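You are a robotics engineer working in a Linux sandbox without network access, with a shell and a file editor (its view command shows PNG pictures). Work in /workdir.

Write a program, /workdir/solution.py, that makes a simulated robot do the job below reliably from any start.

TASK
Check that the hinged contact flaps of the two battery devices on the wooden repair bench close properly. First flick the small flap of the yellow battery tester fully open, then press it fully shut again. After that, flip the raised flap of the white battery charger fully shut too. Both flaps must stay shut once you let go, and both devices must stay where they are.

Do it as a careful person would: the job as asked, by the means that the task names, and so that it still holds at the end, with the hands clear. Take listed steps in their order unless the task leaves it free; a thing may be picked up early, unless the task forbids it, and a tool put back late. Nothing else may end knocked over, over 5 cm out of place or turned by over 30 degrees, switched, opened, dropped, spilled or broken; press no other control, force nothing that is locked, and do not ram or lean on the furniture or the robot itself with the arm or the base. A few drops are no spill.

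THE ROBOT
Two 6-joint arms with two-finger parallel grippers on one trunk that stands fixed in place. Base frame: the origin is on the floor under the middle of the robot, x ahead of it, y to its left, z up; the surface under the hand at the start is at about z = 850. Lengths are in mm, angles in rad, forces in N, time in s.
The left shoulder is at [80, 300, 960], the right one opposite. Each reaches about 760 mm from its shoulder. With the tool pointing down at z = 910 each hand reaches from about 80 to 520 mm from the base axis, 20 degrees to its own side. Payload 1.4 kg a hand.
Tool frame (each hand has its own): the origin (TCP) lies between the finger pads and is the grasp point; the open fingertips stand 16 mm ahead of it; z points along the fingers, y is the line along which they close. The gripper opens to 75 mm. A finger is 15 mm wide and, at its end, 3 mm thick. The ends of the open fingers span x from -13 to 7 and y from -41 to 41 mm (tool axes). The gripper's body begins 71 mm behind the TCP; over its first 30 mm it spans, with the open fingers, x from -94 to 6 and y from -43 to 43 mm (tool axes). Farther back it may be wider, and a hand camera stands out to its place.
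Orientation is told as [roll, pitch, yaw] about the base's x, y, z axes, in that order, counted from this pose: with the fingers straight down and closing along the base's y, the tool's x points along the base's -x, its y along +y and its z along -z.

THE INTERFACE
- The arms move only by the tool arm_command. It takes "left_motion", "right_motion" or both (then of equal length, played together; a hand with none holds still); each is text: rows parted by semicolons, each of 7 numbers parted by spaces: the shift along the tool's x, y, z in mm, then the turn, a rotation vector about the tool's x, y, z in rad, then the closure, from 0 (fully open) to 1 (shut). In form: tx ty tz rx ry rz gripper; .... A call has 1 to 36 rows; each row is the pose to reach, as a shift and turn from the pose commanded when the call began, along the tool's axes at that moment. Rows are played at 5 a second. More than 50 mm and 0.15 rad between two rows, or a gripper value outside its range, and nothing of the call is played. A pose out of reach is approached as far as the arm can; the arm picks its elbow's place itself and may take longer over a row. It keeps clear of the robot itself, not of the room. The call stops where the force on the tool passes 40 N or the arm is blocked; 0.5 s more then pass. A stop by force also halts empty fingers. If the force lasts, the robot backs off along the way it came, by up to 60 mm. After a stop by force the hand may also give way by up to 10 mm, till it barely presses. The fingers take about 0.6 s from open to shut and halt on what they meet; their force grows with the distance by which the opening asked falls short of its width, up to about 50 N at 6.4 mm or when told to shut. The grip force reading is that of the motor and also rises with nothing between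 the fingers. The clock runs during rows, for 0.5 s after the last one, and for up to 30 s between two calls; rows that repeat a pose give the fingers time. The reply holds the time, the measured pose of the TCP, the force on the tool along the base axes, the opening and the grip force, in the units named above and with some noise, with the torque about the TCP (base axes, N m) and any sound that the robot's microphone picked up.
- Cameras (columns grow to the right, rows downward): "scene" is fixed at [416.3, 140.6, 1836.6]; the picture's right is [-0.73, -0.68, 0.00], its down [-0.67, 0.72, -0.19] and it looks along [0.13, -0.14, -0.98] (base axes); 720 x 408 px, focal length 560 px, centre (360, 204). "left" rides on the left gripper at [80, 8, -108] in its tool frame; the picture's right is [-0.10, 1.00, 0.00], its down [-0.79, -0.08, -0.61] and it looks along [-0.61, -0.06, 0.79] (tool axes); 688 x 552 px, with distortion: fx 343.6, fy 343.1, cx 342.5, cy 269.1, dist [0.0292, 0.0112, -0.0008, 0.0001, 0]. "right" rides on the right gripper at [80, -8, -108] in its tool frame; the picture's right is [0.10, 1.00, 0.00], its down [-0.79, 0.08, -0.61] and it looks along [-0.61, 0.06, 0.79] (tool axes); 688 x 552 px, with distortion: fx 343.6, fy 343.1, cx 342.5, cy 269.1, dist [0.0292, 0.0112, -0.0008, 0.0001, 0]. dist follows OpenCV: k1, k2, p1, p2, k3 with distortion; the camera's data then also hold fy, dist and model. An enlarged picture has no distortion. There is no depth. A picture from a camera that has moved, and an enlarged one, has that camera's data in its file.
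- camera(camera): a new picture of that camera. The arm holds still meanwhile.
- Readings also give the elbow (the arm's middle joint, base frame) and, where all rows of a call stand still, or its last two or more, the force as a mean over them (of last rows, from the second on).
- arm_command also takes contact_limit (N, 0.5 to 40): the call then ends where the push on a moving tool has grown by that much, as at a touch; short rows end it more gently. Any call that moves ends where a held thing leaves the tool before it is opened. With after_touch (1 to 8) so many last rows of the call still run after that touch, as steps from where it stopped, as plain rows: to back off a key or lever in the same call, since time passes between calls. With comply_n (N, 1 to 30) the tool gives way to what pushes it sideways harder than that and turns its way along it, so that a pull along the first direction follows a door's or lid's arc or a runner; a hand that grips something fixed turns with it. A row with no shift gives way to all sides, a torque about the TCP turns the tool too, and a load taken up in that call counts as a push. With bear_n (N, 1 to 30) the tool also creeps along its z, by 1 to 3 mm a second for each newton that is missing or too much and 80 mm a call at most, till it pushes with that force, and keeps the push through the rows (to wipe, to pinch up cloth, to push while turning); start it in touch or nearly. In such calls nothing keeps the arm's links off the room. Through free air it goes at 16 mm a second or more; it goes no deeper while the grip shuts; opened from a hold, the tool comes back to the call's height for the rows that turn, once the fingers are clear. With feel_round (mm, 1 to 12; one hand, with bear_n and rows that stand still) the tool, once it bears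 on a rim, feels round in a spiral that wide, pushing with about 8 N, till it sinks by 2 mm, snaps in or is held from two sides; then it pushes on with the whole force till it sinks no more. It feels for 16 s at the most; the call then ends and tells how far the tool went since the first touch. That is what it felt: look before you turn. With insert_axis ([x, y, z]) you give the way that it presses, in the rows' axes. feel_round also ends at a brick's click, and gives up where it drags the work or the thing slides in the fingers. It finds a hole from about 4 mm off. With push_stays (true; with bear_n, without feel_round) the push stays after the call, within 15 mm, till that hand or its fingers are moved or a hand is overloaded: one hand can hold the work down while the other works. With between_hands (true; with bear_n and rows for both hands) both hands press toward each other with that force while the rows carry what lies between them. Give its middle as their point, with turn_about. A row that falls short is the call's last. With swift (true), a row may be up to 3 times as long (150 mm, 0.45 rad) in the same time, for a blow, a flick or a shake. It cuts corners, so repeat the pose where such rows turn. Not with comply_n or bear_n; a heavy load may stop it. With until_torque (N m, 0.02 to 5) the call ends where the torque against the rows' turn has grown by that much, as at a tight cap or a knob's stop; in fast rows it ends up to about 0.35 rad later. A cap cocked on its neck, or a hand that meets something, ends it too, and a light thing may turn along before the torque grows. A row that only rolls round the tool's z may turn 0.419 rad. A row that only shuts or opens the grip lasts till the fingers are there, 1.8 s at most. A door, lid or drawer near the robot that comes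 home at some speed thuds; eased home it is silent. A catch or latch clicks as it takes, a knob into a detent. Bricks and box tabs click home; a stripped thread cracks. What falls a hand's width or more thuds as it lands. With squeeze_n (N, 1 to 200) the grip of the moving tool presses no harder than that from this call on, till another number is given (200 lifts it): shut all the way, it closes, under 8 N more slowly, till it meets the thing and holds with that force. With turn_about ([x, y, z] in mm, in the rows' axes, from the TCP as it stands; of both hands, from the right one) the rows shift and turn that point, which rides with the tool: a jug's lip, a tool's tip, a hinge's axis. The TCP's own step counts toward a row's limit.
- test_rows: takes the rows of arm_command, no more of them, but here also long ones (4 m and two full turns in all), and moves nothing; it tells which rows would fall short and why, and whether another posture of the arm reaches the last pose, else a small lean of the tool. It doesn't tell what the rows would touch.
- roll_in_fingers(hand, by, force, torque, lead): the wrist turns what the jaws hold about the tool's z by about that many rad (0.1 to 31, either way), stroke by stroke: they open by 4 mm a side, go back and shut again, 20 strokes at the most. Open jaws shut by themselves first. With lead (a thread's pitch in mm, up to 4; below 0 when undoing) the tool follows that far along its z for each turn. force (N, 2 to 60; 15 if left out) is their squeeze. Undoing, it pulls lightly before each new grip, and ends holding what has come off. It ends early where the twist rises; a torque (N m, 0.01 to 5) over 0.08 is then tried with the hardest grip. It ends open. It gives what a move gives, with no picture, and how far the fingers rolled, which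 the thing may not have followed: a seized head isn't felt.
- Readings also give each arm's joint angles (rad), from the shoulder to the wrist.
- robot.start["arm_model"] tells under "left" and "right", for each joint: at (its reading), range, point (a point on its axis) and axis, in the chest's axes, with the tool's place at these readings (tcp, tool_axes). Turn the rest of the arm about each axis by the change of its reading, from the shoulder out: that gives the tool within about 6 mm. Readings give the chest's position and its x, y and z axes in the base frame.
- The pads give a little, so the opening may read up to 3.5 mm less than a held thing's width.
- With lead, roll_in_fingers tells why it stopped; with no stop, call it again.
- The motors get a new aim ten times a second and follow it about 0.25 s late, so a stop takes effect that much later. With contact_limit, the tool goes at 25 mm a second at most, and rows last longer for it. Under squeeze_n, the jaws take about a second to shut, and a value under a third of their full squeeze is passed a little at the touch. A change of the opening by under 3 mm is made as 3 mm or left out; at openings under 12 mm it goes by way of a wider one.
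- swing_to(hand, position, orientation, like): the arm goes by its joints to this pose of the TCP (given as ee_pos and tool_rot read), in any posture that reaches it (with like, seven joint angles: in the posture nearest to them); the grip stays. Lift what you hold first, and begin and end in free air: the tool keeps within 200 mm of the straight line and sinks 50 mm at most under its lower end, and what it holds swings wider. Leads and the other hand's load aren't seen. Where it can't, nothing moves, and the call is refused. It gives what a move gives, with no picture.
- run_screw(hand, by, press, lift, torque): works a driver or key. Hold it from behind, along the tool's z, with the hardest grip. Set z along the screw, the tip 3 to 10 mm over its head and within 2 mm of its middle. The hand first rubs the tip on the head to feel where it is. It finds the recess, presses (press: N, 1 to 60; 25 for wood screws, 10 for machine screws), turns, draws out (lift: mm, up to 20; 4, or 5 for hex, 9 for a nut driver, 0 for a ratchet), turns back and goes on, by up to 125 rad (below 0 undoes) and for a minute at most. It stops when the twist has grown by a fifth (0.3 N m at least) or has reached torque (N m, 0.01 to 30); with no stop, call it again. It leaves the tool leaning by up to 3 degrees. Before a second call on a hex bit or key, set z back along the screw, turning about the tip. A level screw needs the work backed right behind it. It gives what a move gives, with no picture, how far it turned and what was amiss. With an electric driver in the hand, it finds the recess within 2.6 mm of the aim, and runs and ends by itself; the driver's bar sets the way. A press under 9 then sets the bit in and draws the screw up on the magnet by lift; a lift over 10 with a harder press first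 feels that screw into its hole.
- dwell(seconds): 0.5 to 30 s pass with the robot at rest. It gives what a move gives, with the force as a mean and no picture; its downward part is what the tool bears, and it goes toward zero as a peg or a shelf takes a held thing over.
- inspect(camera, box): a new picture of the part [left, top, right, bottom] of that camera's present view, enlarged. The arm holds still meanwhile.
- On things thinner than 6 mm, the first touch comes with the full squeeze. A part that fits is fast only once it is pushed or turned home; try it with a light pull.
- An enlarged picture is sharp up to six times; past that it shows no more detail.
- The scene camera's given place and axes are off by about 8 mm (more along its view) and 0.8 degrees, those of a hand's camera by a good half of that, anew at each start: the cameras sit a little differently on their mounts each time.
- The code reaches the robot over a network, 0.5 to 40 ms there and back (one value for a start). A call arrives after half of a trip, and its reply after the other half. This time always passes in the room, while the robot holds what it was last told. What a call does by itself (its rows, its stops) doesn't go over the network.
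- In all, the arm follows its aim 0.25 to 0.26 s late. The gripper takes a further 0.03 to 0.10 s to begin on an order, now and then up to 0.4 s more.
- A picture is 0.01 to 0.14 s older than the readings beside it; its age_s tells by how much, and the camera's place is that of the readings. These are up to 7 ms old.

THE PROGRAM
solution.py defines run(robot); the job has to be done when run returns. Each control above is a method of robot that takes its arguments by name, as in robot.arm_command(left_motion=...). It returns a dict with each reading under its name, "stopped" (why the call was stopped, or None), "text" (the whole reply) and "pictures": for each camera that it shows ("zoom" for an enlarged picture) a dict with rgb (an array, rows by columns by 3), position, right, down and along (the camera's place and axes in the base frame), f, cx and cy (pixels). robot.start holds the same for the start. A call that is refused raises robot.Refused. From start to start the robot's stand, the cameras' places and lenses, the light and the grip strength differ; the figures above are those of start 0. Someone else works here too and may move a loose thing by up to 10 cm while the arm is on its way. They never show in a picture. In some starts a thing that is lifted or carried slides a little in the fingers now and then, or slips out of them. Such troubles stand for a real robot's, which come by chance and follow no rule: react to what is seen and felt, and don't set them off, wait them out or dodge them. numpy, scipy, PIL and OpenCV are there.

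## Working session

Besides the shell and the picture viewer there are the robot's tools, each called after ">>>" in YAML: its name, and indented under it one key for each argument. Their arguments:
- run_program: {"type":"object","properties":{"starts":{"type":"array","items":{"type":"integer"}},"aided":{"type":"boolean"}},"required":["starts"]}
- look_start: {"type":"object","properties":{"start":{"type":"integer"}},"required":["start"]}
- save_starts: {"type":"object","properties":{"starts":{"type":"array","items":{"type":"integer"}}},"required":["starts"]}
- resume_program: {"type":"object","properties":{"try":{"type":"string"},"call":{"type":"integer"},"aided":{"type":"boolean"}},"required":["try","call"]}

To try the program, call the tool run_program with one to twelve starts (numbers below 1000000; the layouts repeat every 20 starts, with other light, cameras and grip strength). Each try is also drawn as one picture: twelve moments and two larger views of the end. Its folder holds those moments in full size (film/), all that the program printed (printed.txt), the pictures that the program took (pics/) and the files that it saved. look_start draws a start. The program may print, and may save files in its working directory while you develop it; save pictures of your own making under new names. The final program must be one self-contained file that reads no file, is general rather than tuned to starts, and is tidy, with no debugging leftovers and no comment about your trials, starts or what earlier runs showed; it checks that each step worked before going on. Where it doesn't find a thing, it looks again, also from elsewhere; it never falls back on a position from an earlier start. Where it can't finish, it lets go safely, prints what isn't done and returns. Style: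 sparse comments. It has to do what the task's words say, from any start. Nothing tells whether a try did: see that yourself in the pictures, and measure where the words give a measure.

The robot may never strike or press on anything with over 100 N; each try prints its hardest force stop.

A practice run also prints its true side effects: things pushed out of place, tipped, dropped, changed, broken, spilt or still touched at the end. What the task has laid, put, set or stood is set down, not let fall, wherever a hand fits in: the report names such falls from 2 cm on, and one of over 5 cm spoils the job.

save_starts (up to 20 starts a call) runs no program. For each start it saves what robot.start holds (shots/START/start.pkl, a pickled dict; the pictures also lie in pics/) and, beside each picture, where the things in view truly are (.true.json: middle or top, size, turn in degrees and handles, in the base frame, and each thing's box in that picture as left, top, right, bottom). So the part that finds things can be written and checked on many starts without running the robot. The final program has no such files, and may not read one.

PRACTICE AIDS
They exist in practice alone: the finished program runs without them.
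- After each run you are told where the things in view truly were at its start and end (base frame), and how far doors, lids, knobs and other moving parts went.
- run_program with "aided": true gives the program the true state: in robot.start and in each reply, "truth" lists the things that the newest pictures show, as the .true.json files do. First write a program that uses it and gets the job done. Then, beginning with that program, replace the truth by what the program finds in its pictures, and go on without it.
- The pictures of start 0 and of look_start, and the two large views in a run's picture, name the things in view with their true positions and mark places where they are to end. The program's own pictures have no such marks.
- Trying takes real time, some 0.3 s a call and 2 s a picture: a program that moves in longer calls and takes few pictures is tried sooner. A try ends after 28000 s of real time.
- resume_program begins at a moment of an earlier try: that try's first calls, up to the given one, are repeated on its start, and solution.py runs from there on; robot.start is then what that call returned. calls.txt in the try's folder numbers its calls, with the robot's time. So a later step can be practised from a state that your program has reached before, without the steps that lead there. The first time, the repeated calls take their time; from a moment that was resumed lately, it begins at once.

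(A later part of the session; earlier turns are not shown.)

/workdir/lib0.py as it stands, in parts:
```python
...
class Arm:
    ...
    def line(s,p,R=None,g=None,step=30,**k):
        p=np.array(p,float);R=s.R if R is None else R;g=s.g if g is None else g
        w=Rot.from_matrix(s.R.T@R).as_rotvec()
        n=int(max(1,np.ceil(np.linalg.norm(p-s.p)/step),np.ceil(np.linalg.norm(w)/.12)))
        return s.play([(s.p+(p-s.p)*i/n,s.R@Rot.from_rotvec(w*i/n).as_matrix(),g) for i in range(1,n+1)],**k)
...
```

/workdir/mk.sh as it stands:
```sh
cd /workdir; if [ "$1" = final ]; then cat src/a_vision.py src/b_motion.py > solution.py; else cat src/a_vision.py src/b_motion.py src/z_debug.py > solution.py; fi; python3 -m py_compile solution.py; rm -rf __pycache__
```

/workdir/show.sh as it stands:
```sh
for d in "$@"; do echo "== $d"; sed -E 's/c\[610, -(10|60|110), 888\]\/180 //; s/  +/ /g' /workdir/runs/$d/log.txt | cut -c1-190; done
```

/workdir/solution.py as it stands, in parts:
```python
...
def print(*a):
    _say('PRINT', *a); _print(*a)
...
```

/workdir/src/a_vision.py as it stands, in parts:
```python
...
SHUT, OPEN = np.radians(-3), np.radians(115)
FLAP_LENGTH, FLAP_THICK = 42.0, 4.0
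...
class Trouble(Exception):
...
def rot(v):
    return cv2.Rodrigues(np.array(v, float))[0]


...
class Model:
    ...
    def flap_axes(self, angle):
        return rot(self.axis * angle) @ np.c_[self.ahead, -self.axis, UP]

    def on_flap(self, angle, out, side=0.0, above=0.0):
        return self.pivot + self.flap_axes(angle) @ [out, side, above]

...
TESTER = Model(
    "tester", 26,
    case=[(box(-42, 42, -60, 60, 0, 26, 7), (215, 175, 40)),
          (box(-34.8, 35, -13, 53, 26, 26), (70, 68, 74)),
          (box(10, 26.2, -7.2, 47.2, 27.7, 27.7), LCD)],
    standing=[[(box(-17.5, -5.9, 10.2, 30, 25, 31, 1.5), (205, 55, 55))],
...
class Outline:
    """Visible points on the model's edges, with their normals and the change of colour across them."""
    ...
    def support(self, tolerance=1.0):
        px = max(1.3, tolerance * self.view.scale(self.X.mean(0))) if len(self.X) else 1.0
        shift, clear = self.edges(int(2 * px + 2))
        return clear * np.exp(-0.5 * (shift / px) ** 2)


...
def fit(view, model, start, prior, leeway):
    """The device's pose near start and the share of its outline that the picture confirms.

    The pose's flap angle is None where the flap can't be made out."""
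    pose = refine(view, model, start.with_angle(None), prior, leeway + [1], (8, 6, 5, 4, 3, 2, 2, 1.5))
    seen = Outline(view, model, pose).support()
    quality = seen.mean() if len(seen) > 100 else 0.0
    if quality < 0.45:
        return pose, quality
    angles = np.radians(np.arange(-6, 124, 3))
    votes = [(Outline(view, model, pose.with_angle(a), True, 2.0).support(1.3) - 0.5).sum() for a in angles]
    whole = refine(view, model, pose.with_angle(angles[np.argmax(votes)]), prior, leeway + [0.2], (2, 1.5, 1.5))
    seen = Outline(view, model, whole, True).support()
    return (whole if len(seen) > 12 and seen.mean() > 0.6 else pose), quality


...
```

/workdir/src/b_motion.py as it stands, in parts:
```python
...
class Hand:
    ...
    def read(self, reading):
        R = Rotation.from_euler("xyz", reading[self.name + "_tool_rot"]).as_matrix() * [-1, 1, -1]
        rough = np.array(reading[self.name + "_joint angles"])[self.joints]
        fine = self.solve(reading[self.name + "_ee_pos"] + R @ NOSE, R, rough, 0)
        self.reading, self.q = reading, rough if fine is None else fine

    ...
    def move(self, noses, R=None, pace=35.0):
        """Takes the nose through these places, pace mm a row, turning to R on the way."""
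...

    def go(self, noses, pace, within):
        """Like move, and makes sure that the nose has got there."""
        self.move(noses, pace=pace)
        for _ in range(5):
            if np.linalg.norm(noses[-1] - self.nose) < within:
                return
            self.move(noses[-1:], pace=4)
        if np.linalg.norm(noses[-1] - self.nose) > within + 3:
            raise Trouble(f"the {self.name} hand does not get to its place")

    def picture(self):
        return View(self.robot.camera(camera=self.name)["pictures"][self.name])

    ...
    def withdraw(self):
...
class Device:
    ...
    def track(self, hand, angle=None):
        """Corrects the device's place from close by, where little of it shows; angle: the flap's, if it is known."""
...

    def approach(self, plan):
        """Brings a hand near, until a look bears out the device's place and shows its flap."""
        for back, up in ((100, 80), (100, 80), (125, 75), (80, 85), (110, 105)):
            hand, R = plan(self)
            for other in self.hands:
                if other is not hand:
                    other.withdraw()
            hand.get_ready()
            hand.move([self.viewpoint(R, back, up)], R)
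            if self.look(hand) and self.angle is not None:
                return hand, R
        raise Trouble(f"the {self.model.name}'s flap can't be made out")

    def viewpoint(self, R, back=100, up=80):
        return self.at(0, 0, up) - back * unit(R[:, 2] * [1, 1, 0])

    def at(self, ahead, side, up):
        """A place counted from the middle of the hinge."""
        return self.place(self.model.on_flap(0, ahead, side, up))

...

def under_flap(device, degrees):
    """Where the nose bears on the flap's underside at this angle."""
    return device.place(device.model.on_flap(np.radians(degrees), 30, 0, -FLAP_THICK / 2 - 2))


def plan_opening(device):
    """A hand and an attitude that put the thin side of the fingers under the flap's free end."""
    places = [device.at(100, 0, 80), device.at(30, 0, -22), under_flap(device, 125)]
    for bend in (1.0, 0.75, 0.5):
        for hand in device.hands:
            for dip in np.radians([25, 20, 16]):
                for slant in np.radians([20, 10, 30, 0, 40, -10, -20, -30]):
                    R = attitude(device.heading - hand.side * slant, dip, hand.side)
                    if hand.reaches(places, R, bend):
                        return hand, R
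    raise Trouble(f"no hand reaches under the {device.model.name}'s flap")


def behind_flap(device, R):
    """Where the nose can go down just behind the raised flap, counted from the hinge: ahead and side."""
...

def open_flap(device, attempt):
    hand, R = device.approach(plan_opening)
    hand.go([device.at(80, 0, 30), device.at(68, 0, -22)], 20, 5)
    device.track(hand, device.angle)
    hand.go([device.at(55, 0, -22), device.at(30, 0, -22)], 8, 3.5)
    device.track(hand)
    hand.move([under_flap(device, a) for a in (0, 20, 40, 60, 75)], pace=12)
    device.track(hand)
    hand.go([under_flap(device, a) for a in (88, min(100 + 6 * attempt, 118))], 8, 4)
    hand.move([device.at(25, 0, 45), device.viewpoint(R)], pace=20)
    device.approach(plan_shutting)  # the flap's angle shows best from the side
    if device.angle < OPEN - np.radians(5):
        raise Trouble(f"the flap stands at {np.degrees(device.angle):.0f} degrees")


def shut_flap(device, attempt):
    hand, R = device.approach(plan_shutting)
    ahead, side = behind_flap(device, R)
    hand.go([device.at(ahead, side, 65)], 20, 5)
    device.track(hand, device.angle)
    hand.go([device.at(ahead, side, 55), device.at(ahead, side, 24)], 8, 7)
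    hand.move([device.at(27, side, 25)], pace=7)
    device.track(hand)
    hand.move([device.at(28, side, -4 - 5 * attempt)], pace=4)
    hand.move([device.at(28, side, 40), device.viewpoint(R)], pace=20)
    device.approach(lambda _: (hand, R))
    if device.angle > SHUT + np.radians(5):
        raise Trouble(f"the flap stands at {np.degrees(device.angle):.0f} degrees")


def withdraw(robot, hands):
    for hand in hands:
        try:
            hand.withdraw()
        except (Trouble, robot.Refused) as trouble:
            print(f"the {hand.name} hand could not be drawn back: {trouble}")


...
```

View /tmp/b.png

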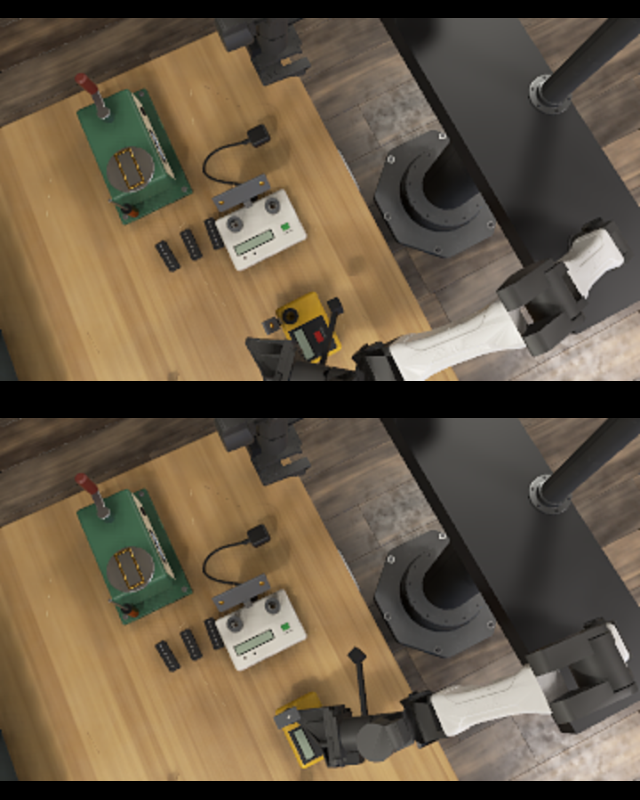

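```bash
cd /workdir && cp src/b_motion.py src/b_motion.v012.bak && cp src/a_vision.py src/a_vision.v012.bak && python3 - <<'E'
import re
p='src/a_vision.py'; s=open(p).read()
old='''    seen = Outline(view, model, whole, True).support()
    return (whole if len(seen) > 12 and seen.mean() > 0.6 else pose), quality
'''
new='''    line = Outline(view, model, whole)
    seen = line.support()
    if line.on_flap.sum() > 12 and seen[line.on_flap].mean() > 0.6:
        return whole, max(quality, seen.mean())
    return pose, quality
'''
assert old in s; s=s.replace(old,new); open(p,'w').write(s)

p='src/b_motion.py'; s=open(p).read()
a=s.index('    def go(self'); b=s.index('    def picture(self)')
s=s[:a]+s[b:]
old='''    def approach(self, plan):'''
new='''    def home_in(self, hand, place, angle, pace, within):
        """Takes the nose to a place counted from the hinge, until a picture shows it there."""
        for step in (pace, 6, 4, 4, 4):
            hand.move([self.at(*place)], pace=step)
            self.track(hand, angle)
            miss = np.linalg.norm(self.at(*place) - hand.nose)
            if miss < within:
                return
        if miss > within + 3:
            raise Trouble(f"the {hand.name} hand stays {miss:.0f} mm off its place")

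    def approach(self, plan):'''
assert old in s; s=s.replace(old,new)
a=s.index('def under_flap'); b=s.index('def plan_opening')
s=s[:a]+'''def under_flap(degrees):
    """Where the nose bears on the flap's underside at this angle, counted from the hinge."""
    return rot([0, -np.radians(degrees), 0]) @ [30, 0, -FLAP_THICK / 2 - 2]


'''+s[b:]
s=s.replace('under_flap(device, 125)]','device.at(*under_flap(125))]')
a=s.index('def open_flap'); b=s.index('def withdraw(robot')
s=s[:a]+'''def open_flap(device, attempt):
    hand, R = device.approach(plan_opening)
    hand.move([device.at(80, 0, 30)], pace=20)
    device.home_in(hand, (68, 0, -22), device.angle, 15, 6)
    device.home_in(hand, (30, 0, -22), None, 8, 7)
    hand.move([device.at(*under_flap(a)) for a in (0, 20, 40, 60, 75)], pace=12)
    device.track(hand)
    device.home_in(hand, under_flap(103 + 4 * attempt), None, 6, 4)
    hand.move([device.at(25, 0, 45), device.viewpoint(R)], pace=20)
    device.approach(plan_shutting)  # the flap's angle shows best from the side
    if device.angle < OPEN - np.radians(5):
        raise Trouble(f"the flap stands at {np.degrees(device.angle):.0f} degrees")


def shut_flap(device, attempt):
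    hand, R = device.approach(plan_shutting)
    ahead, side = behind_flap(device, R)
    device.home_in(hand, (-10, side, 68), device.angle, 20, 20)
    device.home_in(hand, (ahead, side, 60), device.angle, 12, 6)
    device.home_in(hand, (ahead, side, 25), device.angle, 8, 7)
    device.home_in(hand, (27, side, 22), SHUT, 7, 8)
    hand.move([device.at(28, side, -4 - 5 * attempt)], pace=4)
    hand.move([device.at(28, side, 40), device.viewpoint(R)], pace=20)
    device.approach(lambda _: (hand, R))
    if device.angle > SHUT + np.radians(5):
        raise Trouble(f"the flap stands at {np.degrees(device.angle):.0f} degrees")


'''+s[b:]
open(p,'w').write(s)
E
sh mk.sh && python3 - <<'E'
import sys; sys.path.insert(0,'/workdir')
import importlib.util
sp=importlib.util.spec_from_file_location('s','/workdir/solution.py'); m=importlib.util.module_from_spec(sp); sp.loader.exec_module(m)
import numpy as np
for d in (0,60,103):
    old=(m.TESTER.on_flap(np.radians(d),30,0,-4)-m.TESTER.pivot)@m.TESTER.flap_axes(0)
    print(old, m.under_flap(d))
E
rm -rf __pycache__
```

```text
[30.  0. -4.] [30.  0. -4.]
[18.5  0.  24. ] [18.5  0.  24. ]
[-2.9  0.  30.1] [-2.9  0.  30.1]
```

>>> run_program:
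  starts: [8,9,10,11,12,13]
  aided: true

```text
start 8: the program ran to its end; ended at 80 s after 54 calls; force stops 0; side effects: none; picture: runs/013_start8/film.png
truly, at the start (base frame, mm): battery tester contact flap middle [632.0, 64.0, 930.0], turned to -3.0 degrees (shut 0.0, open 115.0); charger contact flap middle [609.0, -171.0, 946.0], turned to 115.0 degrees (shut 0.0, open 115.0); battery charger plug middle [532.0, -280.0, 871.0], turned 89.0 degrees; battery charger cord middle [619.0, -248.0, 862.0]; hand tools drawer middle [537.0, -168.0, 731.0], slid to 0.0 (shut 0.0, open 300.0); charger charge button middle [565.0, -92.0, 875.0], slid to -0.0 (shut 0.0, open 3.0); battery tester test button middle [598.0, 120.0, 878.0], slid to -0.0 (shut 0.0, open 3.0); components drawer middle [537.0, 475.0, 731.0], slid to 0.0 (shut 0.0, open 300.0); battery charger middle [610.0, -110.0, 888.0], turned 180.0 degrees; battery tester middle [611.0, 100.0, 889.0], turned -90.0 degrees; red test lead middle [699.0, 345.0, 853.0]; amplifier valve middle [695.0, 205.0, 893.0], turned -90.0 degrees; pickup bobbin middle [696.0, -145.0, 858.0], turned -94.0 degrees; pickup winder reset button middle [718.0, -420.0, 904.0], slid to -0.0 (shut 0.0, open 3.0); winder faceplate middle [775.0, -305.0, 941.0], turned to 0.0 degrees (shut 0.0, open 360.0); pickup bobbin middle [745.0, -145.0, 858.0], turned -89.0 degrees
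truly, at the end (base frame, mm): battery tester contact flap middle [632.0, 64.0, 930.0], turned to -3.0 degrees (shut 0.0, open 115.0); charger contact flap middle [609.0, -142.0, 927.0], turned to -3.0 degrees (shut 0.0, open 115.0); battery charger plug middle [532.0, -280.0, 871.0], turned 89.0 degrees; battery charger cord middle [619.0, -248.0, 862.0]; battery tester test button middle [598.0, 120.0, 878.0], slid to -0.0 (shut 0.0, open 3.0); charger charge button middle [565.0, -92.0, 875.0], slid to -0.0 (shut 0.0, open 3.0); battery tester middle [611.0, 100.0, 889.0], turned -90.0 degrees; battery charger middle [610.0, -110.0, 888.0], turned 180.0 degrees; amplifier valve middle [695.0, 205.0, 893.0], turned -90.0 degrees; red test lead middle [699.0, 345.0, 853.0]; hand tools drawer middle [537.0, -168.0, 731.0], slid to 0.0 (shut 0.0, open 300.0); components drawer middle [537.0, 475.0, 731.0], slid to 0.0 (shut 0.0, open 300.0); pickup winder reset button middle [718.0, -420.0, 904.0], slid to -0.0 (shut 0.0, open 3.0); pickup bobbin middle [696.0, -145.0, 858.0], turned -94.0 degrees; winder faceplate middle [775.0, -305.0, 941.0], turned to 0.0 degrees (shut 0.0, open 360.0); amplifier valve middle [780.0, 205.0, 893.0], turned -90.0 degrees
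truly, parts that move: battery tester contact flap turns from 0 (shut) to 115 (open) degrees: -3 at the start, -3 to 115 on the way, -3 at the end; charger contact flap turns from 0 (shut) to 115 (open) degrees: 115 at the start, -3 to 115 on the way, -3 at the end; hand tools drawer slides from 0 (shut) to 300 (open) mm: 0 at the start, 0 to 0 on the way, 0 at the end; charger charge button slides from 0 (shut) to 3 (open) mm: -0 at the start, -0 to -0 on the way, -0 at the end; battery tester test button slides from 0 (shut) to 3 (open) mm: -0 at the start, -0 to -0 on the way, -0 at the end; components drawer slides from 0 (shut) to 300 (open) mm: 0 at the start, 0 to 0 on the way, 0 at the end; pickup winder reset button slides from 0 (shut) to 3 (open) mm: -0 at the start, -0 to -0 on the way, -0 at the end; winder faceplate turns from 0 (shut) to 360 (open) degrees: 0 at the start, 0 to 0 on the way, 0 at the end
done: open the tester's flap
done: press the tester's flap shut
done: shut the charger's flap

start 9: the program ran to its end; ended at 82 s after 56 calls; force stops 0; side effects: none; picture: runs/013_start9/film.png
truly, at the start (base frame, mm): battery tester contact flap middle [632.0, 164.0, 930.0], turned to -3.0 degrees (shut 0.0, open 115.0); charger contact flap middle [609.0, -71.0, 946.0], turned to 115.0 degrees (shut 0.0, open 115.0); battery charger plug middle [532.0, -180.0, 871.0], turned 89.0 degrees; battery tester test button middle [598.0, 220.0, 878.0], slid to -0.0 (shut 0.0, open 3.0); battery tester middle [611.0, 200.0, 889.0], turned -90.0 degrees; battery charger cord middle [619.0, -148.0, 862.0]; amplifier valve middle [695.0, 305.0, 893.0], turned -90.0 degrees; hand tools drawer middle [537.0, -68.0, 731.0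], slid to 0.0 (shut 0.0, open 300.0); pickup winder reset button middle [718.0, -320.0, 904.0], slid to -0.0 (shut 0.0, open 3.0); red test lead middle [699.0, 445.0, 853.0]; charger charge button middle [565.0, 8.0, 875.0], slid to -0.0 (shut 0.0, open 3.0); components drawer middle [537.0, 575.0, 731.0], slid to 0.0 (shut 0.0, open 300.0); battery charger middle [610.0, -10.0, 888.0], turned 180.0 degrees; amplifier valve middle [780.0, 305.0, 893.0], turned -90.0 degrees; winder faceplate middle [775.0, -205.0, 941.0], turned to 0.0 degrees (shut 0.0, open 360.0); pickup bobbin middle [696.0, -45.0, 858.0], turned -94.0 degrees
truly, at the end (base frame, mm): battery tester contact flap middle [632.0, 164.0, 930.0], turned to -3.0 degrees (shut 0.0, open 115.0); charger contact flap middle [609.0, -42.0, 927.0], turned to -3.0 degrees (shut 0.0, open 115.0); battery charger plug middle [532.0, -180.0, 871.0], turned 89.0 degrees; battery tester test button middle [598.0, 220.0, 878.0], slid to -0.0 (shut 0.0, open 3.0); battery tester middle [611.0, 200.0, 889.0], turned -90.0 degrees; battery charger cord middle [619.0, -148.0, 862.0]; amplifier valve middle [695.0, 305.0, 893.0], turned -90.0 degrees; pickup winder reset button middle [718.0, -320.0, 904.0], slid to -0.0 (shut 0.0, open 3.0); charger charge button middle [565.0, 8.0, 875.0], slid to -0.0 (shut 0.0, open 3.0); red test lead middle [699.0, 445.0, 853.0]; winder crank middle [775.0, -349.0, 969.0], turned to 0.0 degrees (shut 0.0, open 360.0); battery charger middle [610.0, -10.0, 888.0], turned 180.0 degrees; winder faceplate middle [775.0, -205.0, 941.0], turned to 0.0 degrees (shut 0.0, open 360.0); amplifier valve middle [780.0, 305.0, 893.0], turned -90.0 degrees; pickup bobbin middle [696.0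, -45.0, 858.0], turned -94.0 degrees
truly, parts that move: battery tester contact flap turns from 0 (shut) to 115 (open) degrees: -3 at the start, -3 to 115 on the way, -3 at the end; charger contact flap turns from 0 (shut) to 115 (open) degrees: 115 at the start, -3 to 115 on the way, -3 at the end; battery tester test button slides from 0 (shut) to 3 (open) mm: -0 at the start, -0 to -0 on the way, -0 at the end; hand tools drawer slides from 0 (shut) to 300 (open) mm: 0 at the start, 0 to 0 on the way, 0 at the end; pickup winder reset button slides from 0 (shut) to 3 (open) mm: -0 at the start, -0 to -0 on the way, -0 at the end; charger charge button slides from 0 (shut) to 3 (open) mm: -0 at the start, -0 to -0 on the way, -0 at the end; components drawer slides from 0 (shut) to 300 (open) mm: 0 at the start, 0 to 0 on the way, 0 at the end; winder faceplate turns from 0 (shut) to 360 (open) degrees: 0 at the start, 0 to 0 on the way, 0 at the end
done: open the tester's flap
done: press the tester's flap shut
done: shut the charger's flap

start 10: the program ran to its end; ended at 82 s after 56 calls; force stops 0; side effects: none; picture: runs/013_start10/film.png
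truly, at the start (base frame, mm): battery tester contact flap middle [632.0, 114.0, 930.0], turned to -3.0 degrees (shut 0.0, open 115.0); charger contact flap middle [609.0, -121.0, 946.0], turned to 115.0 degrees (shut 0.0, open 115.0); battery charger plug middle [532.0, -230.0, 871.0], turned 89.0 degrees; battery tester test button middle [598.0, 170.0, 878.0], slid to -0.0 (shut 0.0, open 3.0); battery charger cord middle [619.0, -198.0, 862.0]; battery tester middle [611.0, 150.0, 889.0], turned -90.0 degrees; hand tools drawer middle [537.0, -118.0, 731.0], slid to 0.0 (shut 0.0, open 300.0); amplifier valve middle [695.0, 255.0, 893.0], turned -90.0 degrees; components drawer middle [537.0, 525.0, 731.0], slid to 0.0 (shut 0.0, open 300.0); charger charge button middle [565.0, -42.0, 875.0], slid to -0.0 (shut 0.0, open 3.0); red test lead middle [699.0, 395.0, 853.0]; battery charger middle [610.0, -60.0, 888.0], turned 180.0 degrees; pickup bobbin middle [696.0, -95.0, 858.0], turned -94.0 degrees; winder faceplate middle [775.0, -255.0, 941.0], turned to 0.0 degrees (shut 0.0, open 360.0); amplifier valve middle [780.0, 255.0, 893.0], turned -90.0 degrees; winder crank middle [775.0, -399.0, 969.0], turned to 0.0 degrees (shut 0.0, open 360.0)
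truly, at the end (base frame, mm): battery tester contact flap middle [632.0, 113.0, 930.0], turned to -3.0 degrees (shut 0.0, open 115.0); charger contact flap middle [609.0, -92.0, 927.0], turned to -3.0 degrees (shut 0.0, open 115.0); battery charger plug middle [532.0, -230.0, 871.0], turned 89.0 degrees; battery tester test button middle [598.0, 169.0, 878.0], slid to -0.0 (shut 0.0, open 3.0); battery charger cord middle [619.0, -198.0, 862.0]; battery tester middle [611.0, 149.0, 889.0], turned -90.0 degrees; amplifier valve middle [695.0, 255.0, 893.0], turned -90.0 degrees; charger charge button middle [565.0, -42.0, 875.0], slid to -0.0 (shut 0.0, open 3.0); pickup winder reset button middle [718.0, -370.0, 904.0], slid to -0.0 (shut 0.0, open 3.0); battery charger middle [610.0, -60.0, 888.0], turned 180.0 degrees; red test lead middle [699.0, 395.0, 853.0]; hand tools drawer middle [537.0, -118.0, 731.0], slid to 0.0 (shut 0.0, open 300.0); winder faceplate middle [775.0, -255.0, 941.0], turned to 0.0 degrees (shut 0.0, open 360.0); winder crank middle [775.0, -399.0, 969.0], turned to 0.0 degrees (shut 0.0, open 360.0); pickup bobbin middle [696.0, -95.0, 858.0], turned -94.0 degrees; components drawer middle [537.0, 525.0, 731.0], slid to 0.0 (shut 0.0, open 300.0)
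truly, parts that move: battery tester contact flap turns from 0 (shut) to 115 (open) degrees: -3 at the start, -3 to 115 on the way, -3 at the end; charger contact flap turns from 0 (shut) to 115 (open) degrees: 115 at the start, -3 to 115 on the way, -3 at the end; battery tester test button slides from 0 (shut) to 3 (open) mm: -0 at the start, -0 to -0 on the way, -0 at the end; hand tools drawer slides from 0 (shut) to 300 (open) mm: 0 at the start, 0 to 0 on the way, 0 at the end; components drawer slides from 0 (shut) to 300 (open) mm: 0 at the start, 0 to 0 on the way, 0 at the end; charger charge button slides from 0 (shut) to 3 (open) mm: -0 at the start, -0 to -0 on the way, -0 at the end; winder faceplate turns from 0 (shut) to 360 (open) degrees: 0 at the start, 0 to 0 on the way, 0 at the end; winder crank turns from 0 (shut) to 360 (open) degrees: 0 at the start, 0 to 0 on the way, 0 at the end
done: open the tester's flap
done: press the tester's flap shut
done: shut the charger's flap

start 11: the program ran to its end; ended at 81 s after 54 calls; force stops 0; side effects: none; picture: runs/013_start11/film.png
truly, at the start (base frame, mm): battery tester contact flap middle [632.0, 64.0, 930.0], turned to -3.0 degrees (shut 0.0, open 115.0); charger contact flap middle [609.0, -171.0, 946.0], turned to 115.0 degrees (shut 0.0, open 115.0); battery charger plug middle [532.0, -280.0, 871.0], turned 89.0 degrees; battery charger cord middle [619.0, -248.0, 862.0]; hand tools drawer middle [537.0, -168.0, 731.0], slid to 0.0 (shut 0.0, open 300.0); charger charge button middle [565.0, -92.0, 875.0], slid to -0.0 (shut 0.0, open 3.0); battery tester test button middle [598.0, 120.0, 878.0], slid to -0.0 (shut 0.0, open 3.0); components drawer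 middle [537.0, 475.0, 731.0], slid to 0.0 (shut 0.0, open 300.0); battery charger middle [610.0, -110.0, 888.0], turned 180.0 degrees; battery tester middle [611.0, 100.0, 889.0], turned -90.0 degrees; red test lead middle [699.0, 345.0, 853.0]; amplifier valve middle [695.0, 205.0, 893.0], turned -90.0 degrees; pickup bobbin middle [696.0, -145.0, 858.0], turned -94.0 degrees; pickup winder reset button middle [718.0, -420.0, 904.0], slid to -0.0 (shut 0.0, open 3.0); winder faceplate middle [775.0, -305.0, 941.0], turned to 0.0 degrees (shut 0.0, open 360.0); pickup bobbin middle [745.0, -145.0, 858.0], turned -89.0 degrees
truly, at the end (base frame, mm): battery tester contact flap middle [632.0, 63.0, 930.0], turned to -3.0 degrees (shut 0.0, open 115.0); charger contact flap middle [609.0, -142.0, 927.0], turned to -3.0 degrees (shut 0.0, open 115.0); battery charger plug middle [532.0, -280.0, 871.0], turned 89.0 degrees; battery charger cord middle [619.0, -248.0, 862.0]; charger charge button middle [565.0, -92.0, 875.0], slid to -0.0 (shut 0.0, open 3.0); battery tester test button middle [598.0, 119.0, 878.0], slid to -0.0 (shut 0.0, open 3.0); battery charger middle [610.0, -110.0, 888.0], turned 180.0 degrees; battery tester middle [611.0, 99.0, 889.0], turned -90.0 degrees; amplifier valve middle [695.0, 205.0, 893.0], turned -90.0 degrees; hand tools drawer middle [537.0, -168.0, 731.0], slid to 0.0 (shut 0.0, open 300.0); red test lead middle [699.0, 345.0, 853.0]; pickup winder reset button middle [718.0, -420.0, 904.0], slid to -0.0 (shut 0.0, open 3.0); pickup bobbin middle [696.0, -145.0, 858.0], turned -94.0 degrees; winder faceplate middle [775.0, -305.0, 941.0], turned to 0.0 degrees (shut 0.0, open 360.0); winder crank middle [775.0, -449.0, 969.0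], turned to 0.0 degrees (shut 0.0, open 360.0); pickup bobbin middle [745.0, -145.0, 858.0], turned -89.0 degrees
truly, parts that move: battery tester contact flap turns from 0 (shut) to 115 (open) degrees: -3 at the start, -3 to 115 on the way, -3 at the end; charger contact flap turns from 0 (shut) to 115 (open) degrees: 115 at the start, -3 to 115 on the way, -3 at the end; hand tools drawer slides from 0 (shut) to 300 (open) mm: 0 at the start, 0 to 0 on the way, 0 at the end; charger charge button slides from 0 (shut) to 3 (open) mm: -0 at the start, -0 to -0 on the way, -0 at the end; battery tester test button slides from 0 (shut) to 3 (open) mm: -0 at the start, -0 to -0 on the way, -0 at the end; components drawer slides from 0 (shut) to 300 (open) mm: 0 at the start, 0 to 0 on the way, 0 at the end; pickup winder reset button slides from 0 (shut) to 3 (open) mm: -0 at the start, -0 to -0 on the way, -0 at the end; winder faceplate turns from 0 (shut) to 360 (open) degrees: 0 at the start, 0 to 0 on the way, 0 at the end
done: open the tester's flap
done: press the tester's flap shut
done: shut the charger's flap

start 12: the program ran to its end; ended at 80 s after 54 calls; force stops 0; side effects: none; picture: runs/013_start12/film.png
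truly, at the start (base frame, mm): battery tester contact flap middle [632.0, 164.0, 930.0], turned to -3.0 degrees (shut 0.0, open 115.0); charger contact flap middle [609.0, -71.0, 946.0], turned to 115.0 degrees (shut 0.0, open 115.0); battery charger plug middle [532.0, -180.0, 871.0], turned 89.0 degrees; battery tester test button middle [598.0, 220.0, 878.0], slid to -0.0 (shut 0.0, open 3.0); battery tester middle [611.0, 200.0, 889.0], turned -90.0 degrees; battery charger cord middle [619.0, -148.0, 862.0]; amplifier valve middle [695.0, 305.0, 893.0], turned -90.0 degrees; hand tools drawer middle [537.0, -68.0, 731.0], slid to 0.0 (shut 0.0, open 300.0); red test lead middle [699.0, 445.0, 853.0]; charger charge button middle [565.0, 8.0, 875.0], slid to -0.0 (shut 0.0, open 3.0); components drawer middle [537.0, 575.0, 731.0], slid to 0.0 (shut 0.0, open 300.0); battery charger middle [610.0, -10.0, 888.0], turned 180.0 degrees; amplifier valve middle [780.0, 305.0, 893.0], turned -90.0 degrees; pickup bobbin middle [696.0, -45.0, 858.0], turned -94.0 degrees; red test lead second plug middle [798.0, 395.0, 858.0], turned 0.0 degrees; pickup bobbin middle [745.0, -45.0, 858.0], turned -89.0 degrees
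truly, at the end (base frame, mm): battery tester contact flap middle [632.0, 164.0, 930.0], turned to -3.0 degrees (shut 0.0, open 115.0); charger contact flap middle [609.0, -42.0, 927.0], turned to -3.0 degrees (shut 0.0, open 115.0); battery charger plug middle [532.0, -180.0, 871.0], turned 89.0 degrees; battery tester test button middle [598.0, 220.0, 878.0], slid to -0.0 (shut 0.0, open 3.0); battery tester middle [611.0, 200.0, 889.0], turned -90.0 degrees; battery charger cord middle [619.0, -148.0, 862.0]; amplifier valve middle [695.0, 305.0, 893.0], turned -90.0 degrees; pickup winder reset button middle [718.0, -320.0, 904.0], slid to -0.0 (shut 0.0, open 3.0); charger charge button middle [565.0, 8.0, 875.0], slid to -0.0 (shut 0.0, open 3.0); red test lead middle [699.0, 445.0, 853.0]; battery charger middle [610.0, -10.0, 888.0], turned 180.0 degrees; hand tools drawer middle [537.0, -68.0, 731.0], slid to 0.0 (shut 0.0, open 300.0); winder crank middle [775.0, -349.0, 969.0], turned to 0.0 degrees (shut 0.0, open 360.0); amplifier valve middle [780.0, 305.0, 893.0], turned -90.0 degrees; winder faceplate middle [775.0, -205.0, 941.0], turned to 0.0 degrees (shut 0.0, open 360.0); pickup bobbin middle [696.0, -45.0, 858.0], turned -94.0 degrees
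truly, parts that move: battery tester contact flap turns from 0 (shut) to 115 (open) degrees: -3 at the start, -3 to 115 on the way, -3 at the end; charger contact flap turns from 0 (shut) to 115 (open) degrees: 115 at the start, -3 to 115 on the way, -3 at the end; battery tester test button slides from 0 (shut) to 3 (open) mm: -0 at the start, -0 to -0 on the way, -0 at the end; hand tools drawer slides from 0 (shut) to 300 (open) mm: 0 at the start, 0 to 0 on the way, 0 at the end; charger charge button slides from 0 (shut) to 3 (open) mm: -0 at the start, -0 to -0 on the way, -0 at the end; components drawer slides from 0 (shut) to 300 (open) mm: 0 at the start, 0 to 0 on the way, 0 at the end; winder faceplate turns from 0 (shut) to 360 (open) degrees: 0 at the start, 0 to 0 on the way, 0 at the end; pickup winder reset button slides from 0 (shut) to 3 (open) mm: -0 at the start, -0 to -0 on the way, -0 at the end
done: open the tester's flap
done: press the tester's flap shut
done: shut the charger's flap

start 13: the program ran to its end; ended at 82 s after 58 calls; force stops 0; side effects: none; picture: runs/013_start13/film.png
truly, at the start (base frame, mm): battery tester contact flap middle [632.0, 114.0, 930.0], turned to -3.0 degrees (shut 0.0, open 115.0); charger contact flap middle [609.0, -121.0, 946.0], turned to 115.0 degrees (shut 0.0, open 115.0); battery charger plug middle [532.0, -230.0, 871.0], turned 89.0 degrees; battery tester test button middle [598.0, 170.0, 878.0], slid to -0.0 (shut 0.0, open 3.0); battery charger cord middle [619.0, -198.0, 862.0]; battery tester middle [611.0, 150.0, 889.0], turned -90.0 degrees; hand tools drawer middle [537.0, -118.0, 731.0], slid to 0.0 (shut 0.0, open 300.0); amplifier valve middle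 [695.0, 255.0, 893.0], turned -90.0 degrees; charger charge button middle [565.0, -42.0, 875.0], slid to -0.0 (shut 0.0, open 3.0); components drawer middle [537.0, 525.0, 731.0], slid to 0.0 (shut 0.0, open 300.0); red test lead middle [699.0, 395.0, 853.0]; battery charger middle [610.0, -60.0, 888.0], turned 180.0 degrees; pickup winder reset button middle [718.0, -370.0, 904.0], slid to -0.0 (shut 0.0, open 3.0); pickup bobbin middle [696.0, -95.0, 858.0], turned -94.0 degrees; winder faceplate middle [775.0, -255.0, 941.0], turned to 0.0 degrees (shut 0.0, open 360.0); amplifier valve middle [780.0, 255.0, 893.0], turned -90.0 degrees
truly, at the end (base frame, mm): battery tester contact flap middle [632.0, 114.0, 930.0], turned to -3.0 degrees (shut 0.0, open 115.0); charger contact flap middle [609.0, -92.0, 927.0], turned to -3.0 degrees (shut 0.0, open 115.0); battery charger plug middle [532.0, -230.0, 871.0], turned 89.0 degrees; battery tester test button middle [598.0, 170.0, 878.0], slid to -0.0 (shut 0.0, open 3.0); battery charger cord middle [619.0, -198.0, 862.0]; battery tester middle [611.0, 150.0, 889.0], turned -90.0 degrees; amplifier valve middle [695.0, 255.0, 893.0], turned -90.0 degrees; charger charge button middle [565.0, -42.0, 875.0], slid to -0.0 (shut 0.0, open 3.0); red test lead middle [699.0, 395.0, 853.0]; pickup winder reset button middle [718.0, -370.0, 904.0], slid to -0.0 (shut 0.0, open 3.0); battery charger middle [610.0, -60.0, 888.0], turned 180.0 degrees; hand tools drawer middle [537.0, -118.0, 731.0], slid to 0.0 (shut 0.0, open 300.0); winder faceplate middle [775.0, -255.0, 941.0], turned to 0.0 degrees (shut 0.0, open 360.0); components drawer middle [537.0, 525.0, 731.0], slid to 0.0 (shut 0.0, open 300.0); winder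 crank middle [775.0, -399.0, 969.0], turned to 0.0 degrees (shut 0.0, open 360.0); pickup bobbin middle [696.0, -95.0, 858.0], turned -94.0 degrees
truly, parts that move: battery tester contact flap turns from 0 (shut) to 115 (open) degrees: -3 at the start, -3 to 115 on the way, -3 at the end; charger contact flap turns from 0 (shut) to 115 (open) degrees: 115 at the start, -3 to 115 on the way, -3 at the end; battery tester test button slides from 0 (shut) to 3 (open) mm: -0 at the start, -0 to -0 on the way, -0 at the end; hand tools drawer slides from 0 (shut) to 300 (open) mm: 0 at the start, 0 to 0 on the way, 0 at the end; charger charge button slides from 0 (shut) to 3 (open) mm: -0 at the start, -0 to -0 on the way, -0 at the end; components drawer slides from 0 (shut) to 300 (open) mm: 0 at the start, 0 to 0 on the way, 0 at the end; pickup winder reset button slides from 0 (shut) to 3 (open) mm: -0 at the start, -0 to -0 on the way, -0 at the end; winder faceplate turns from 0 (shut) to 360 (open) degrees: 0 at the start, 0 to 0 on the way, 0 at the end
done: open the tester's flap
done: press the tester's flap shut
done: shut the charger's flap
```

```bash
cd /workdir && for s in 8 9 10 11 12 13; do sh show.sh 013_start$s | grep -E "==|LOOK|TRACK|SURVEY|PLAN plan_sh" | sed -E 's/ char=.*//; s/place \[[^]]*\] [-0-9.]* //; s/bias \[[^]]*\] //; s/\(array.*//' | uniq | cut -c1-110; done
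```

```text
== 013_start8
SURVEY 0 tester q=0.91 
LOOK 1 tester q=0.96 False change [-1.6 7.3 17.1] angle -2.3
LOOK 2 tester q=0.96 True change [1.1 2.7 1.5] angle -2.2
TRACK 3 tester q=0.90 tries 1 pts 277 change [-1.9 -1.1 -0.2] rel [ 67. -3. -23.9]
TRACK 4 tester q=0.92 tries 1 pts 382 change [-0.7 -1.5 0.2] rel [ 29.2 -1.8 -21.2]
TRACK 5 tester q=0.95 tries 1 pts 634 change [ 0.3 -0.9 -0.3] rel [11.9 -1.7 28. ]
TRACK 6 tester q=0.91 tries 1 pts 637 change [ 0.1 -0.7 0.1] rel [-3.6 -0.2 30.5]
PLAN plan_shutting left heading -43 dip 20
LOOK 7 tester q=0.94 True change [ 4. 0.8 -2. ] angle 115.2
PLAN plan_shutting left heading -43 dip 15
LOOK 8 tester q=0.96 True change [-0.2 -0.3 0.3] angle 115.2
TRACK 9 tester q=0.96 tries 1 pts 341 change [-3.9 -7.2 1.9] rel [-13.1 -9. 64.9]
TRACK 10 tester q=0.95 tries 1 pts 227 change [ 1.3 0.5 -0.1] rel [-48.5 -3.4 60.7]
TRACK 11 tester q=0.94 tries 1 pts 477 change [-1.8 -1.5 0. ] rel [-47.9 -2.4 23. ]
TRACK 12 tester q=0.94 tries 1 pts 641 change [-0.3 2.6 1.4] rel [26.9 1.2 19.6]
LOOK 13 tester q=0.94 True change [ 4.6 5.7 -2.1] angle -2.7
SURVEY 14 charger q=0.88 
PLAN plan_shutting right heading 15 dip 45
LOOK 15 charger q=0.91 False change [ 5.7 11.9 -20. ] angle 115.2
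PLAN plan_shutting right heading 15 dip 45
LOOK 16 charger q=0.93 True change [ 0.2 -0. 0.9] angle 115.3
TRACK 17 charger q=0.89 tries 1 pts 506 change [0.1 1.3 2.8] rel [-12.6 22.8 62.8]
TRACK 18 charger q=0.91 tries 1 pts 382 change [ 0.5 -2.7 0.3] rel [-30.3 23. 57. ]
TRACK 19 charger q=0.91 tries 1 pts 486 change [ 2. 0.4 -1.1] rel [-31.9 25.4 24.7]
TRACK 20 charger q=0.97 tries 1 pts 646 change [-0.5 2.1 0.9] rel [25.1 21.6 19.5]
LOOK 21 charger q=0.95 True change [-1.4 -1.9 -2.8] angle -2.6
== 013_start9
SURVEY 0 tester q=0.90 
LOOK 1 tester q=0.97 True change [-6. -1.9 0.2] angle -2.1
TRACK 2 tester q=0.92 tries 1 pts 247 change [3.4 3.5 1.2] rel [ 74. 3.4 -27.9]
TRACK 3 tester q=0.93 tries 1 pts 293 change [-0.3 0.1 -0. ] rel [ 67.3 0.1 -22.3]
TRACK 4 tester q=0.94 tries 1 pts 384 change [-0.8 0.4 0.8] rel [ 28.9 -0.3 -23. ]
TRACK 5 tester q=0.95 tries 1 pts 652 change [-0.7 0.5 0.3] rel [10.3 -0.6 26.3]
TRACK 6 tester q=0.92 tries 1 pts 627 change [ 0.6 -0.2 -0.1] rel [-2.4 -0.6 29.1]
PLAN plan_shutting left heading -46 dip 15
LOOK 7 tester q=0.96 True change [-2.6 -2. 1.1] angle 116.1
PLAN plan_shutting left heading -45 dip 15
LOOK 8 tester q=0.95 True change [-0.2 -2.7 0.4] angle 115.8
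TRACK 9 tester q=0.96 tries 1 pts 247 change [0.3 2. 0.7] rel [-10. 0.1 67.8]
TRACK 10 tester q=0.95 tries 1 pts 230 change [ 2.4 1.7 -0.9] rel [-46.7 -1.9 61.5]
TRACK 11 tester q=0.90 tries 1 pts 363 change [-1.5 1.5 1.9] rel [-49.1 -1.5 17.7]
TRACK 12 tester q=0.90 tries 1 pts 387 change [-0.1 -0.1 1.2] rel [-48.4 -2.6 16.9]
TRACK 13 tester q=0.79 tries 27 pts 312 change [-3.3 1.4 2.3] rel [-51.9 -2.3 21.4]
TRACK 14 tester q=0.95 tries 1 pts 617 change [ 3.4 -2.2 -4.2] rel [30.8 -4.5 26.2]
LOOK 15 tester q=0.95 True change [-0.9 -3.7 -1.1] angle -2.8
SURVEY 16 charger q=0.86 
PLAN plan_shutting right heading 25 dip 45
LOOK 17 charger q=0.92 True change [-5.6 0.6 0.1] angle 115.2
TRACK 18 charger q=0.93 tries 1 pts 506 change [-0.1 0.6 2.3] rel [-9. 23.6 64.2]
TRACK 19 charger q=0.91 tries 1 pts 438 change [ 2.1 -2.2 0.4] rel [-29.4 24. 56.5]
TRACK 20 charger q=0.93 tries 1 pts 543 change [ 0.3 0. -1. ] rel [-30.7 23.1 24.3]
TRACK 21 charger q=0.96 tries 1 pts 588 change [-1.2 2.7 1.1] rel [23.8 20.6 20.5]
LOOK 22 charger q=0.94 True change [ 1.1 -3.3 -2.6] angle -3.0
== 013_start10
SURVEY 0 tester q=0.90 
LOOK 1 tester q=0.96 False change [-10.5 -13.6 10. ] angle -2.2
LOOK 2 tester q=0.96 True change [ 1. -0.4 0.4] angle -2.3
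TRACK 3 tester q=0.92 tries 1 pts 261 change [1.7 4.5 0.6] rel [ 70.7 4.1 -25. ]
TRACK 4 tester q=0.93 tries 1 pts 377 change [-0.5 1.9 0.1] rel [ 30.6 1.9 -22.6]
TRACK 5 tester q=0.95 tries 1 pts 670 change [0.1 0.8 0.1] rel [10.5 -0.2 28.2]
TRACK 6 tester q=0.93 tries 1 pts 644 change [ 0.2 0.8 -0.3] rel [-3.4 -0.4 30.1]
PLAN plan_shutting left heading -47 dip 15
LOOK 7 tester q=0.95 True change [-5.1 -2.4 0.8] angle 116.3
PLAN plan_shutting left heading -46 dip 20
LOOK 8 tester q=0.96 True change [ 0. -3.5 0.9] angle 115.6
TRACK 9 tester q=0.95 tries 1 pts 256 change [1.4 3.8 0.7] rel [-10. 2.4 68.9]
TRACK 10 tester q=0.98 tries 1 pts 232 change [ 2.2 4.6 -0. ] rel [-44.9 2.5 59.6]
TRACK 11 tester q=0.89 tries 1 pts 294 change [-0.1 -0.3 -0.6] rel [-48. -2.3 24.1]
TRACK 12 tester q=0.91 tries 1 pts 688 change [-1.9 -6. 0.6] rel [25.3 -7.5 17.6]
LOOK 13 tester q=0.96 True change [-0.7 0.7 -0.9] angle -2.5
SURVEY 14 charger q=0.82 
PLAN plan_shutting right heading 20 dip 45
LOOK 15 charger q=0.93 False change [-4.7 -1.6 16.9] angle 115.4
PLAN plan_shutting right heading 17 dip 45
LOOK 16 charger q=0.93 True change [ 0.5 -1.3 0.9] angle 115.5
TRACK 17 charger q=0.92 tries 1 pts 482 change [-1.5 5.6 1.2] rel [-16. 20.6 66.9]
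TRACK 18 charger q=0.91 tries 1 pts 458 change [ 2.1 -3.3 0.5] rel [-27. 25.3 57.2]
TRACK 19 charger q=0.90 tries 1 pts 391 change [-0.6 0.5 -0.8] rel [-32.5 19.5 61.8]
TRACK 20 charger q=0.90 tries 1 pts 543 change [-0.1 2.1 -0.6] rel [-33.5 21.7 22.2]
TRACK 21 charger q=0.95 tries 1 pts 634 change [-2.6 1.2 0.7] rel [25.9 19.5 20.7]
LOOK 22 charger q=0.95 True change [ 4. -7.7 -1.7] angle -2.6
== 013_start11
SURVEY 0 tester q=0.95 
LOOK 1 tester q=0.97 False change [-4.8 -2.1 8.3] angle -2.3
LOOK 2 tester q=0.97 True change [-0.2 -0.5 0.8] angle -2.3
TRACK 3 tester q=0.93 tries 1 pts 243 change [2. 2.9 0.7] rel [ 71. 2.1 -26.7]
TRACK 4 tester q=0.94 tries 1 pts 391 change [-0.7 -0. 0.1] rel [ 28.8 -0.6 -19.9]
TRACK 5 tester q=0.95 tries 1 pts 596 change [-0.5 0.5 0.2] rel [11. 1.9 25.8]
TRACK 6 tester q=0.93 tries 1 pts 614 change [ 0.7 0. -0.1] rel [-2.2 -0.9 30.5]
PLAN plan_shutting left heading -45 dip 15
LOOK 7 tester q=0.97 True change [-1.8 -2.1 -0.3] angle 117.2
PLAN plan_shutting left heading -45 dip 15
LOOK 8 tester q=0.97 True change [-0.5 -2.7 1.1] angle 117.1
TRACK 9 tester q=0.96 tries 1 pts 244 change [ 0.5 0.1 -0.1] rel [-8.7 -2.4 69.9]
TRACK 10 tester q=0.95 tries 1 pts 217 change [ 2.2 2.9 -0.7] rel [-48. -1.2 59. ]
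TRACK 11 tester q=0.91 tries 1 pts 333 change [-1.6 0.8 1.5] rel [-49.7 -2.9 22.5]
TRACK 12 tester q=0.96 tries 1 pts 641 change [-1. -3.7 0.2] rel [26.3 -5.1 18.2]
LOOK 13 tester q=0.96 True change [ 0.6 0.9 -2.3] angle -2.7
SURVEY 14 charger q=0.88 
PLAN plan_shutting right heading 14 dip 45
LOOK 15 charger q=0.94 False change [-1.2 2.1 5.9] angle 115.3
PLAN plan_shutting right heading 13 dip 45
LOOK 16 charger q=0.94 True change [-0.2 -1.1 0.2] angle 115.2
TRACK 17 charger q=0.89 tries 1 pts 511 change [-0.2 4. 2.2] rel [-13.9 21.9 64. ]
TRACK 18 charger q=0.92 tries 1 pts 416 change [ 1.5 -2.9 -0.4] rel [-30.5 23.3 57.7]
TRACK 19 charger q=0.92 tries 1 pts 512 change [ 0.8 -0.1 -0.4] rel [-33.2 22.8 21. ]
TRACK 20 charger q=0.97 tries 1 pts 628 change [-2.6 3.2 0.6] rel [23.4 19. 21.8]
LOOK 21 charger q=0.94 True change [ 1.3 -5.7 -2.3] angle -2.5
== 013_start12
SURVEY 0 tester q=0.93 
LOOK 1 tester q=0.97 True change [-3.9 -0.6 3.4] angle -2.0
TRACK 2 tester q=0.95 tries 1 pts 240 change [1. 2.8 1.2] rel [ 68.2 2.6 -25.1]
TRACK 3 tester q=0.94 tries 1 pts 344 change [-1.1 -0.4 0.2] rel [ 28.7 -0.1 -23.1]
TRACK 4 tester q=0.94 tries 1 pts 608 change [-0.2 -0.1 0.1] rel [12.7 -0.2 28.9]
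TRACK 5 tester q=0.92 tries 1 pts 598 change [ 0.6 -0.3 -0.1] rel [-2.9 -0.9 28.8]
PLAN plan_shutting left heading -45 dip 15
LOOK 6 tester q=0.96 True change [-0.3 -0.4 -1.8] angle 116.3
PLAN plan_shutting left heading -45 dip 15
LOOK 7 tester q=0.96 True change [-0.2 -2.5 0.1] angle 116.1
TRACK 8 tester q=0.96 tries 1 pts 243 change [-0.4 -0.8 1.7] rel [-11.7 -3.8 67.2]
TRACK 9 tester q=0.96 tries 1 pts 209 change [ 0.7 -0.6 -0.9] rel [-48.8 -3.4 61.7]
TRACK 10 tester q=0.91 tries 12 pts 315 change [-1.4 0.7 0.5] rel [-48.9 1. 20.5]
TRACK 11 tester q=0.97 tries 1 pts 621 change [1.3 2.5 0.5] rel [29. -0.5 16.7]
LOOK 12 tester q=0.96 True change [-0.1 -2.2 -1.3] angle -2.8
SURVEY 13 charger q=0.86 
PLAN plan_shutting right heading 24 dip 45
LOOK 14 charger q=0.93 False change [ 4.1 2. -8.8] angle 115.6
PLAN plan_shutting right heading 21 dip 45
LOOK 15 charger q=0.92 True change [ 0.7 -2. -0.3] angle 115.6
TRACK 16 charger q=0.91 tries 3 pts 510 change [-3.5 7.9 3.3] rel [-18.4 19.8 63.7]
TRACK 17 charger q=0.90 tries 1 pts 450 change [ 2.7 -3.2 -0.3] rel [-28.5 24.9 57.2]
TRACK 18 charger q=0.91 tries 1 pts 549 change [ 1.3 1. -1. ] rel [-32.3 23.8 24.7]
TRACK 19 charger q=0.94 tries 1 pts 632 change [-4.4 3. 2.2] rel [24. 16.9 18.4]
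LOOK 20 charger q=0.94 False change [ 4.4 -9.8 -3.2] angle -2.9
LOOK 21 charger q=0.93 True change [ 0.7 0.8 -0.5] angle -2.9
== 013_start13
SURVEY 0 tester q=0.90 
LOOK 1 tester q=0.96 False change [-15.5 -9.3 21. ] angle -2.2
LOOK 2 tester q=0.96 True change [ 0.4 -1.4 0.4] angle -2.0
TRACK 3 tester q=0.91 tries 1 pts 242 change [0.9 5.1 0. ] rel [ 69.5 2.2 -24.8]
TRACK 4 tester q=0.93 tries 1 pts 341 change [-0.6 0.6 -0. ] rel [ 30.3 0.6 -21.6]
TRACK 5 tester q=0.93 tries 1 pts 593 change [0.7 0.2 0. ] rel [12.1 -0. 28.3]
TRACK 6 tester q=0.90 tries 1 pts 601 change [ 0.8 0.2 -0.3] rel [-3.2 -1.2 30.2]
PLAN plan_shutting left heading -46 dip 20
LOOK 7 tester q=0.96 True change [-2.9 -1.6 1.2] angle 115.7
PLAN plan_shutting left heading -45 dip 20
LOOK 8 tester q=0.95 True change [-0.6 -2.8 1.1] angle 115.6
TRACK 9 tester q=0.96 tries 1 pts 274 change [ 3.5 0.7 -1.2] rel [-8.1 -2. 70.8]
TRACK 10 tester q=0.99 tries 1 pts 217 change [6.8 5.2 0.6] rel [-40.4 0.1 60.4]
TRACK 11 tester q=0.99 tries 1 pts 212 change [ 2.1 2.7 -0. ] rel [-46.7 0.4 58.2]
TRACK 12 tester q=0.95 tries 1 pts 379 change [-2.6 -0.4 0.5] rel [-50.3 -2.7 22. ]
TRACK 13 tester q=0.90 tries 1 pts 680 change [-9.1 -6.6 0.7] rel [19.6 -7.5 15.5]
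TRACK 14 tester q=0.92 tries 1 pts 623 change [-0.7 -1.6 -0. ] rel [27.1 -4.3 21.3]
LOOK 15 tester q=0.96 True change [ 0.3 -0.1 -0.8] angle -2.6
SURVEY 16 charger q=0.85 
PLAN plan_shutting right heading 20 dip 45
LOOK 17 charger q=0.93 False change [-10.3 1.7 6.8] angle 115.5
PLAN plan_shutting right heading 20 dip 45
LOOK 18 charger q=0.93 True change [ 0.9 -2.2 0.4] angle 115.5
TRACK 19 charger q=0.93 tries 1 pts 520 change [-0.4 1.4 1.9] rel [-11.1 23.3 64.4]
TRACK 20 charger q=0.92 tries 1 pts 442 change [ 0.7 -2.1 1.4] rel [-29.6 23.5 56.3]
TRACK 21 charger q=0.91 tries 1 pts 542 change [ 0.7 -0.3 -1. ] rel [-30.9 24. 24.4]
TRACK 22 charger q=0.97 tries 1 pts 587 change [ 0.5 2.3 -0.4] rel [26.3 21.2 23.4]
LOOK 23 charger q=0.93 True change [-1.8 1.3 -1. ] angle -2.4
```

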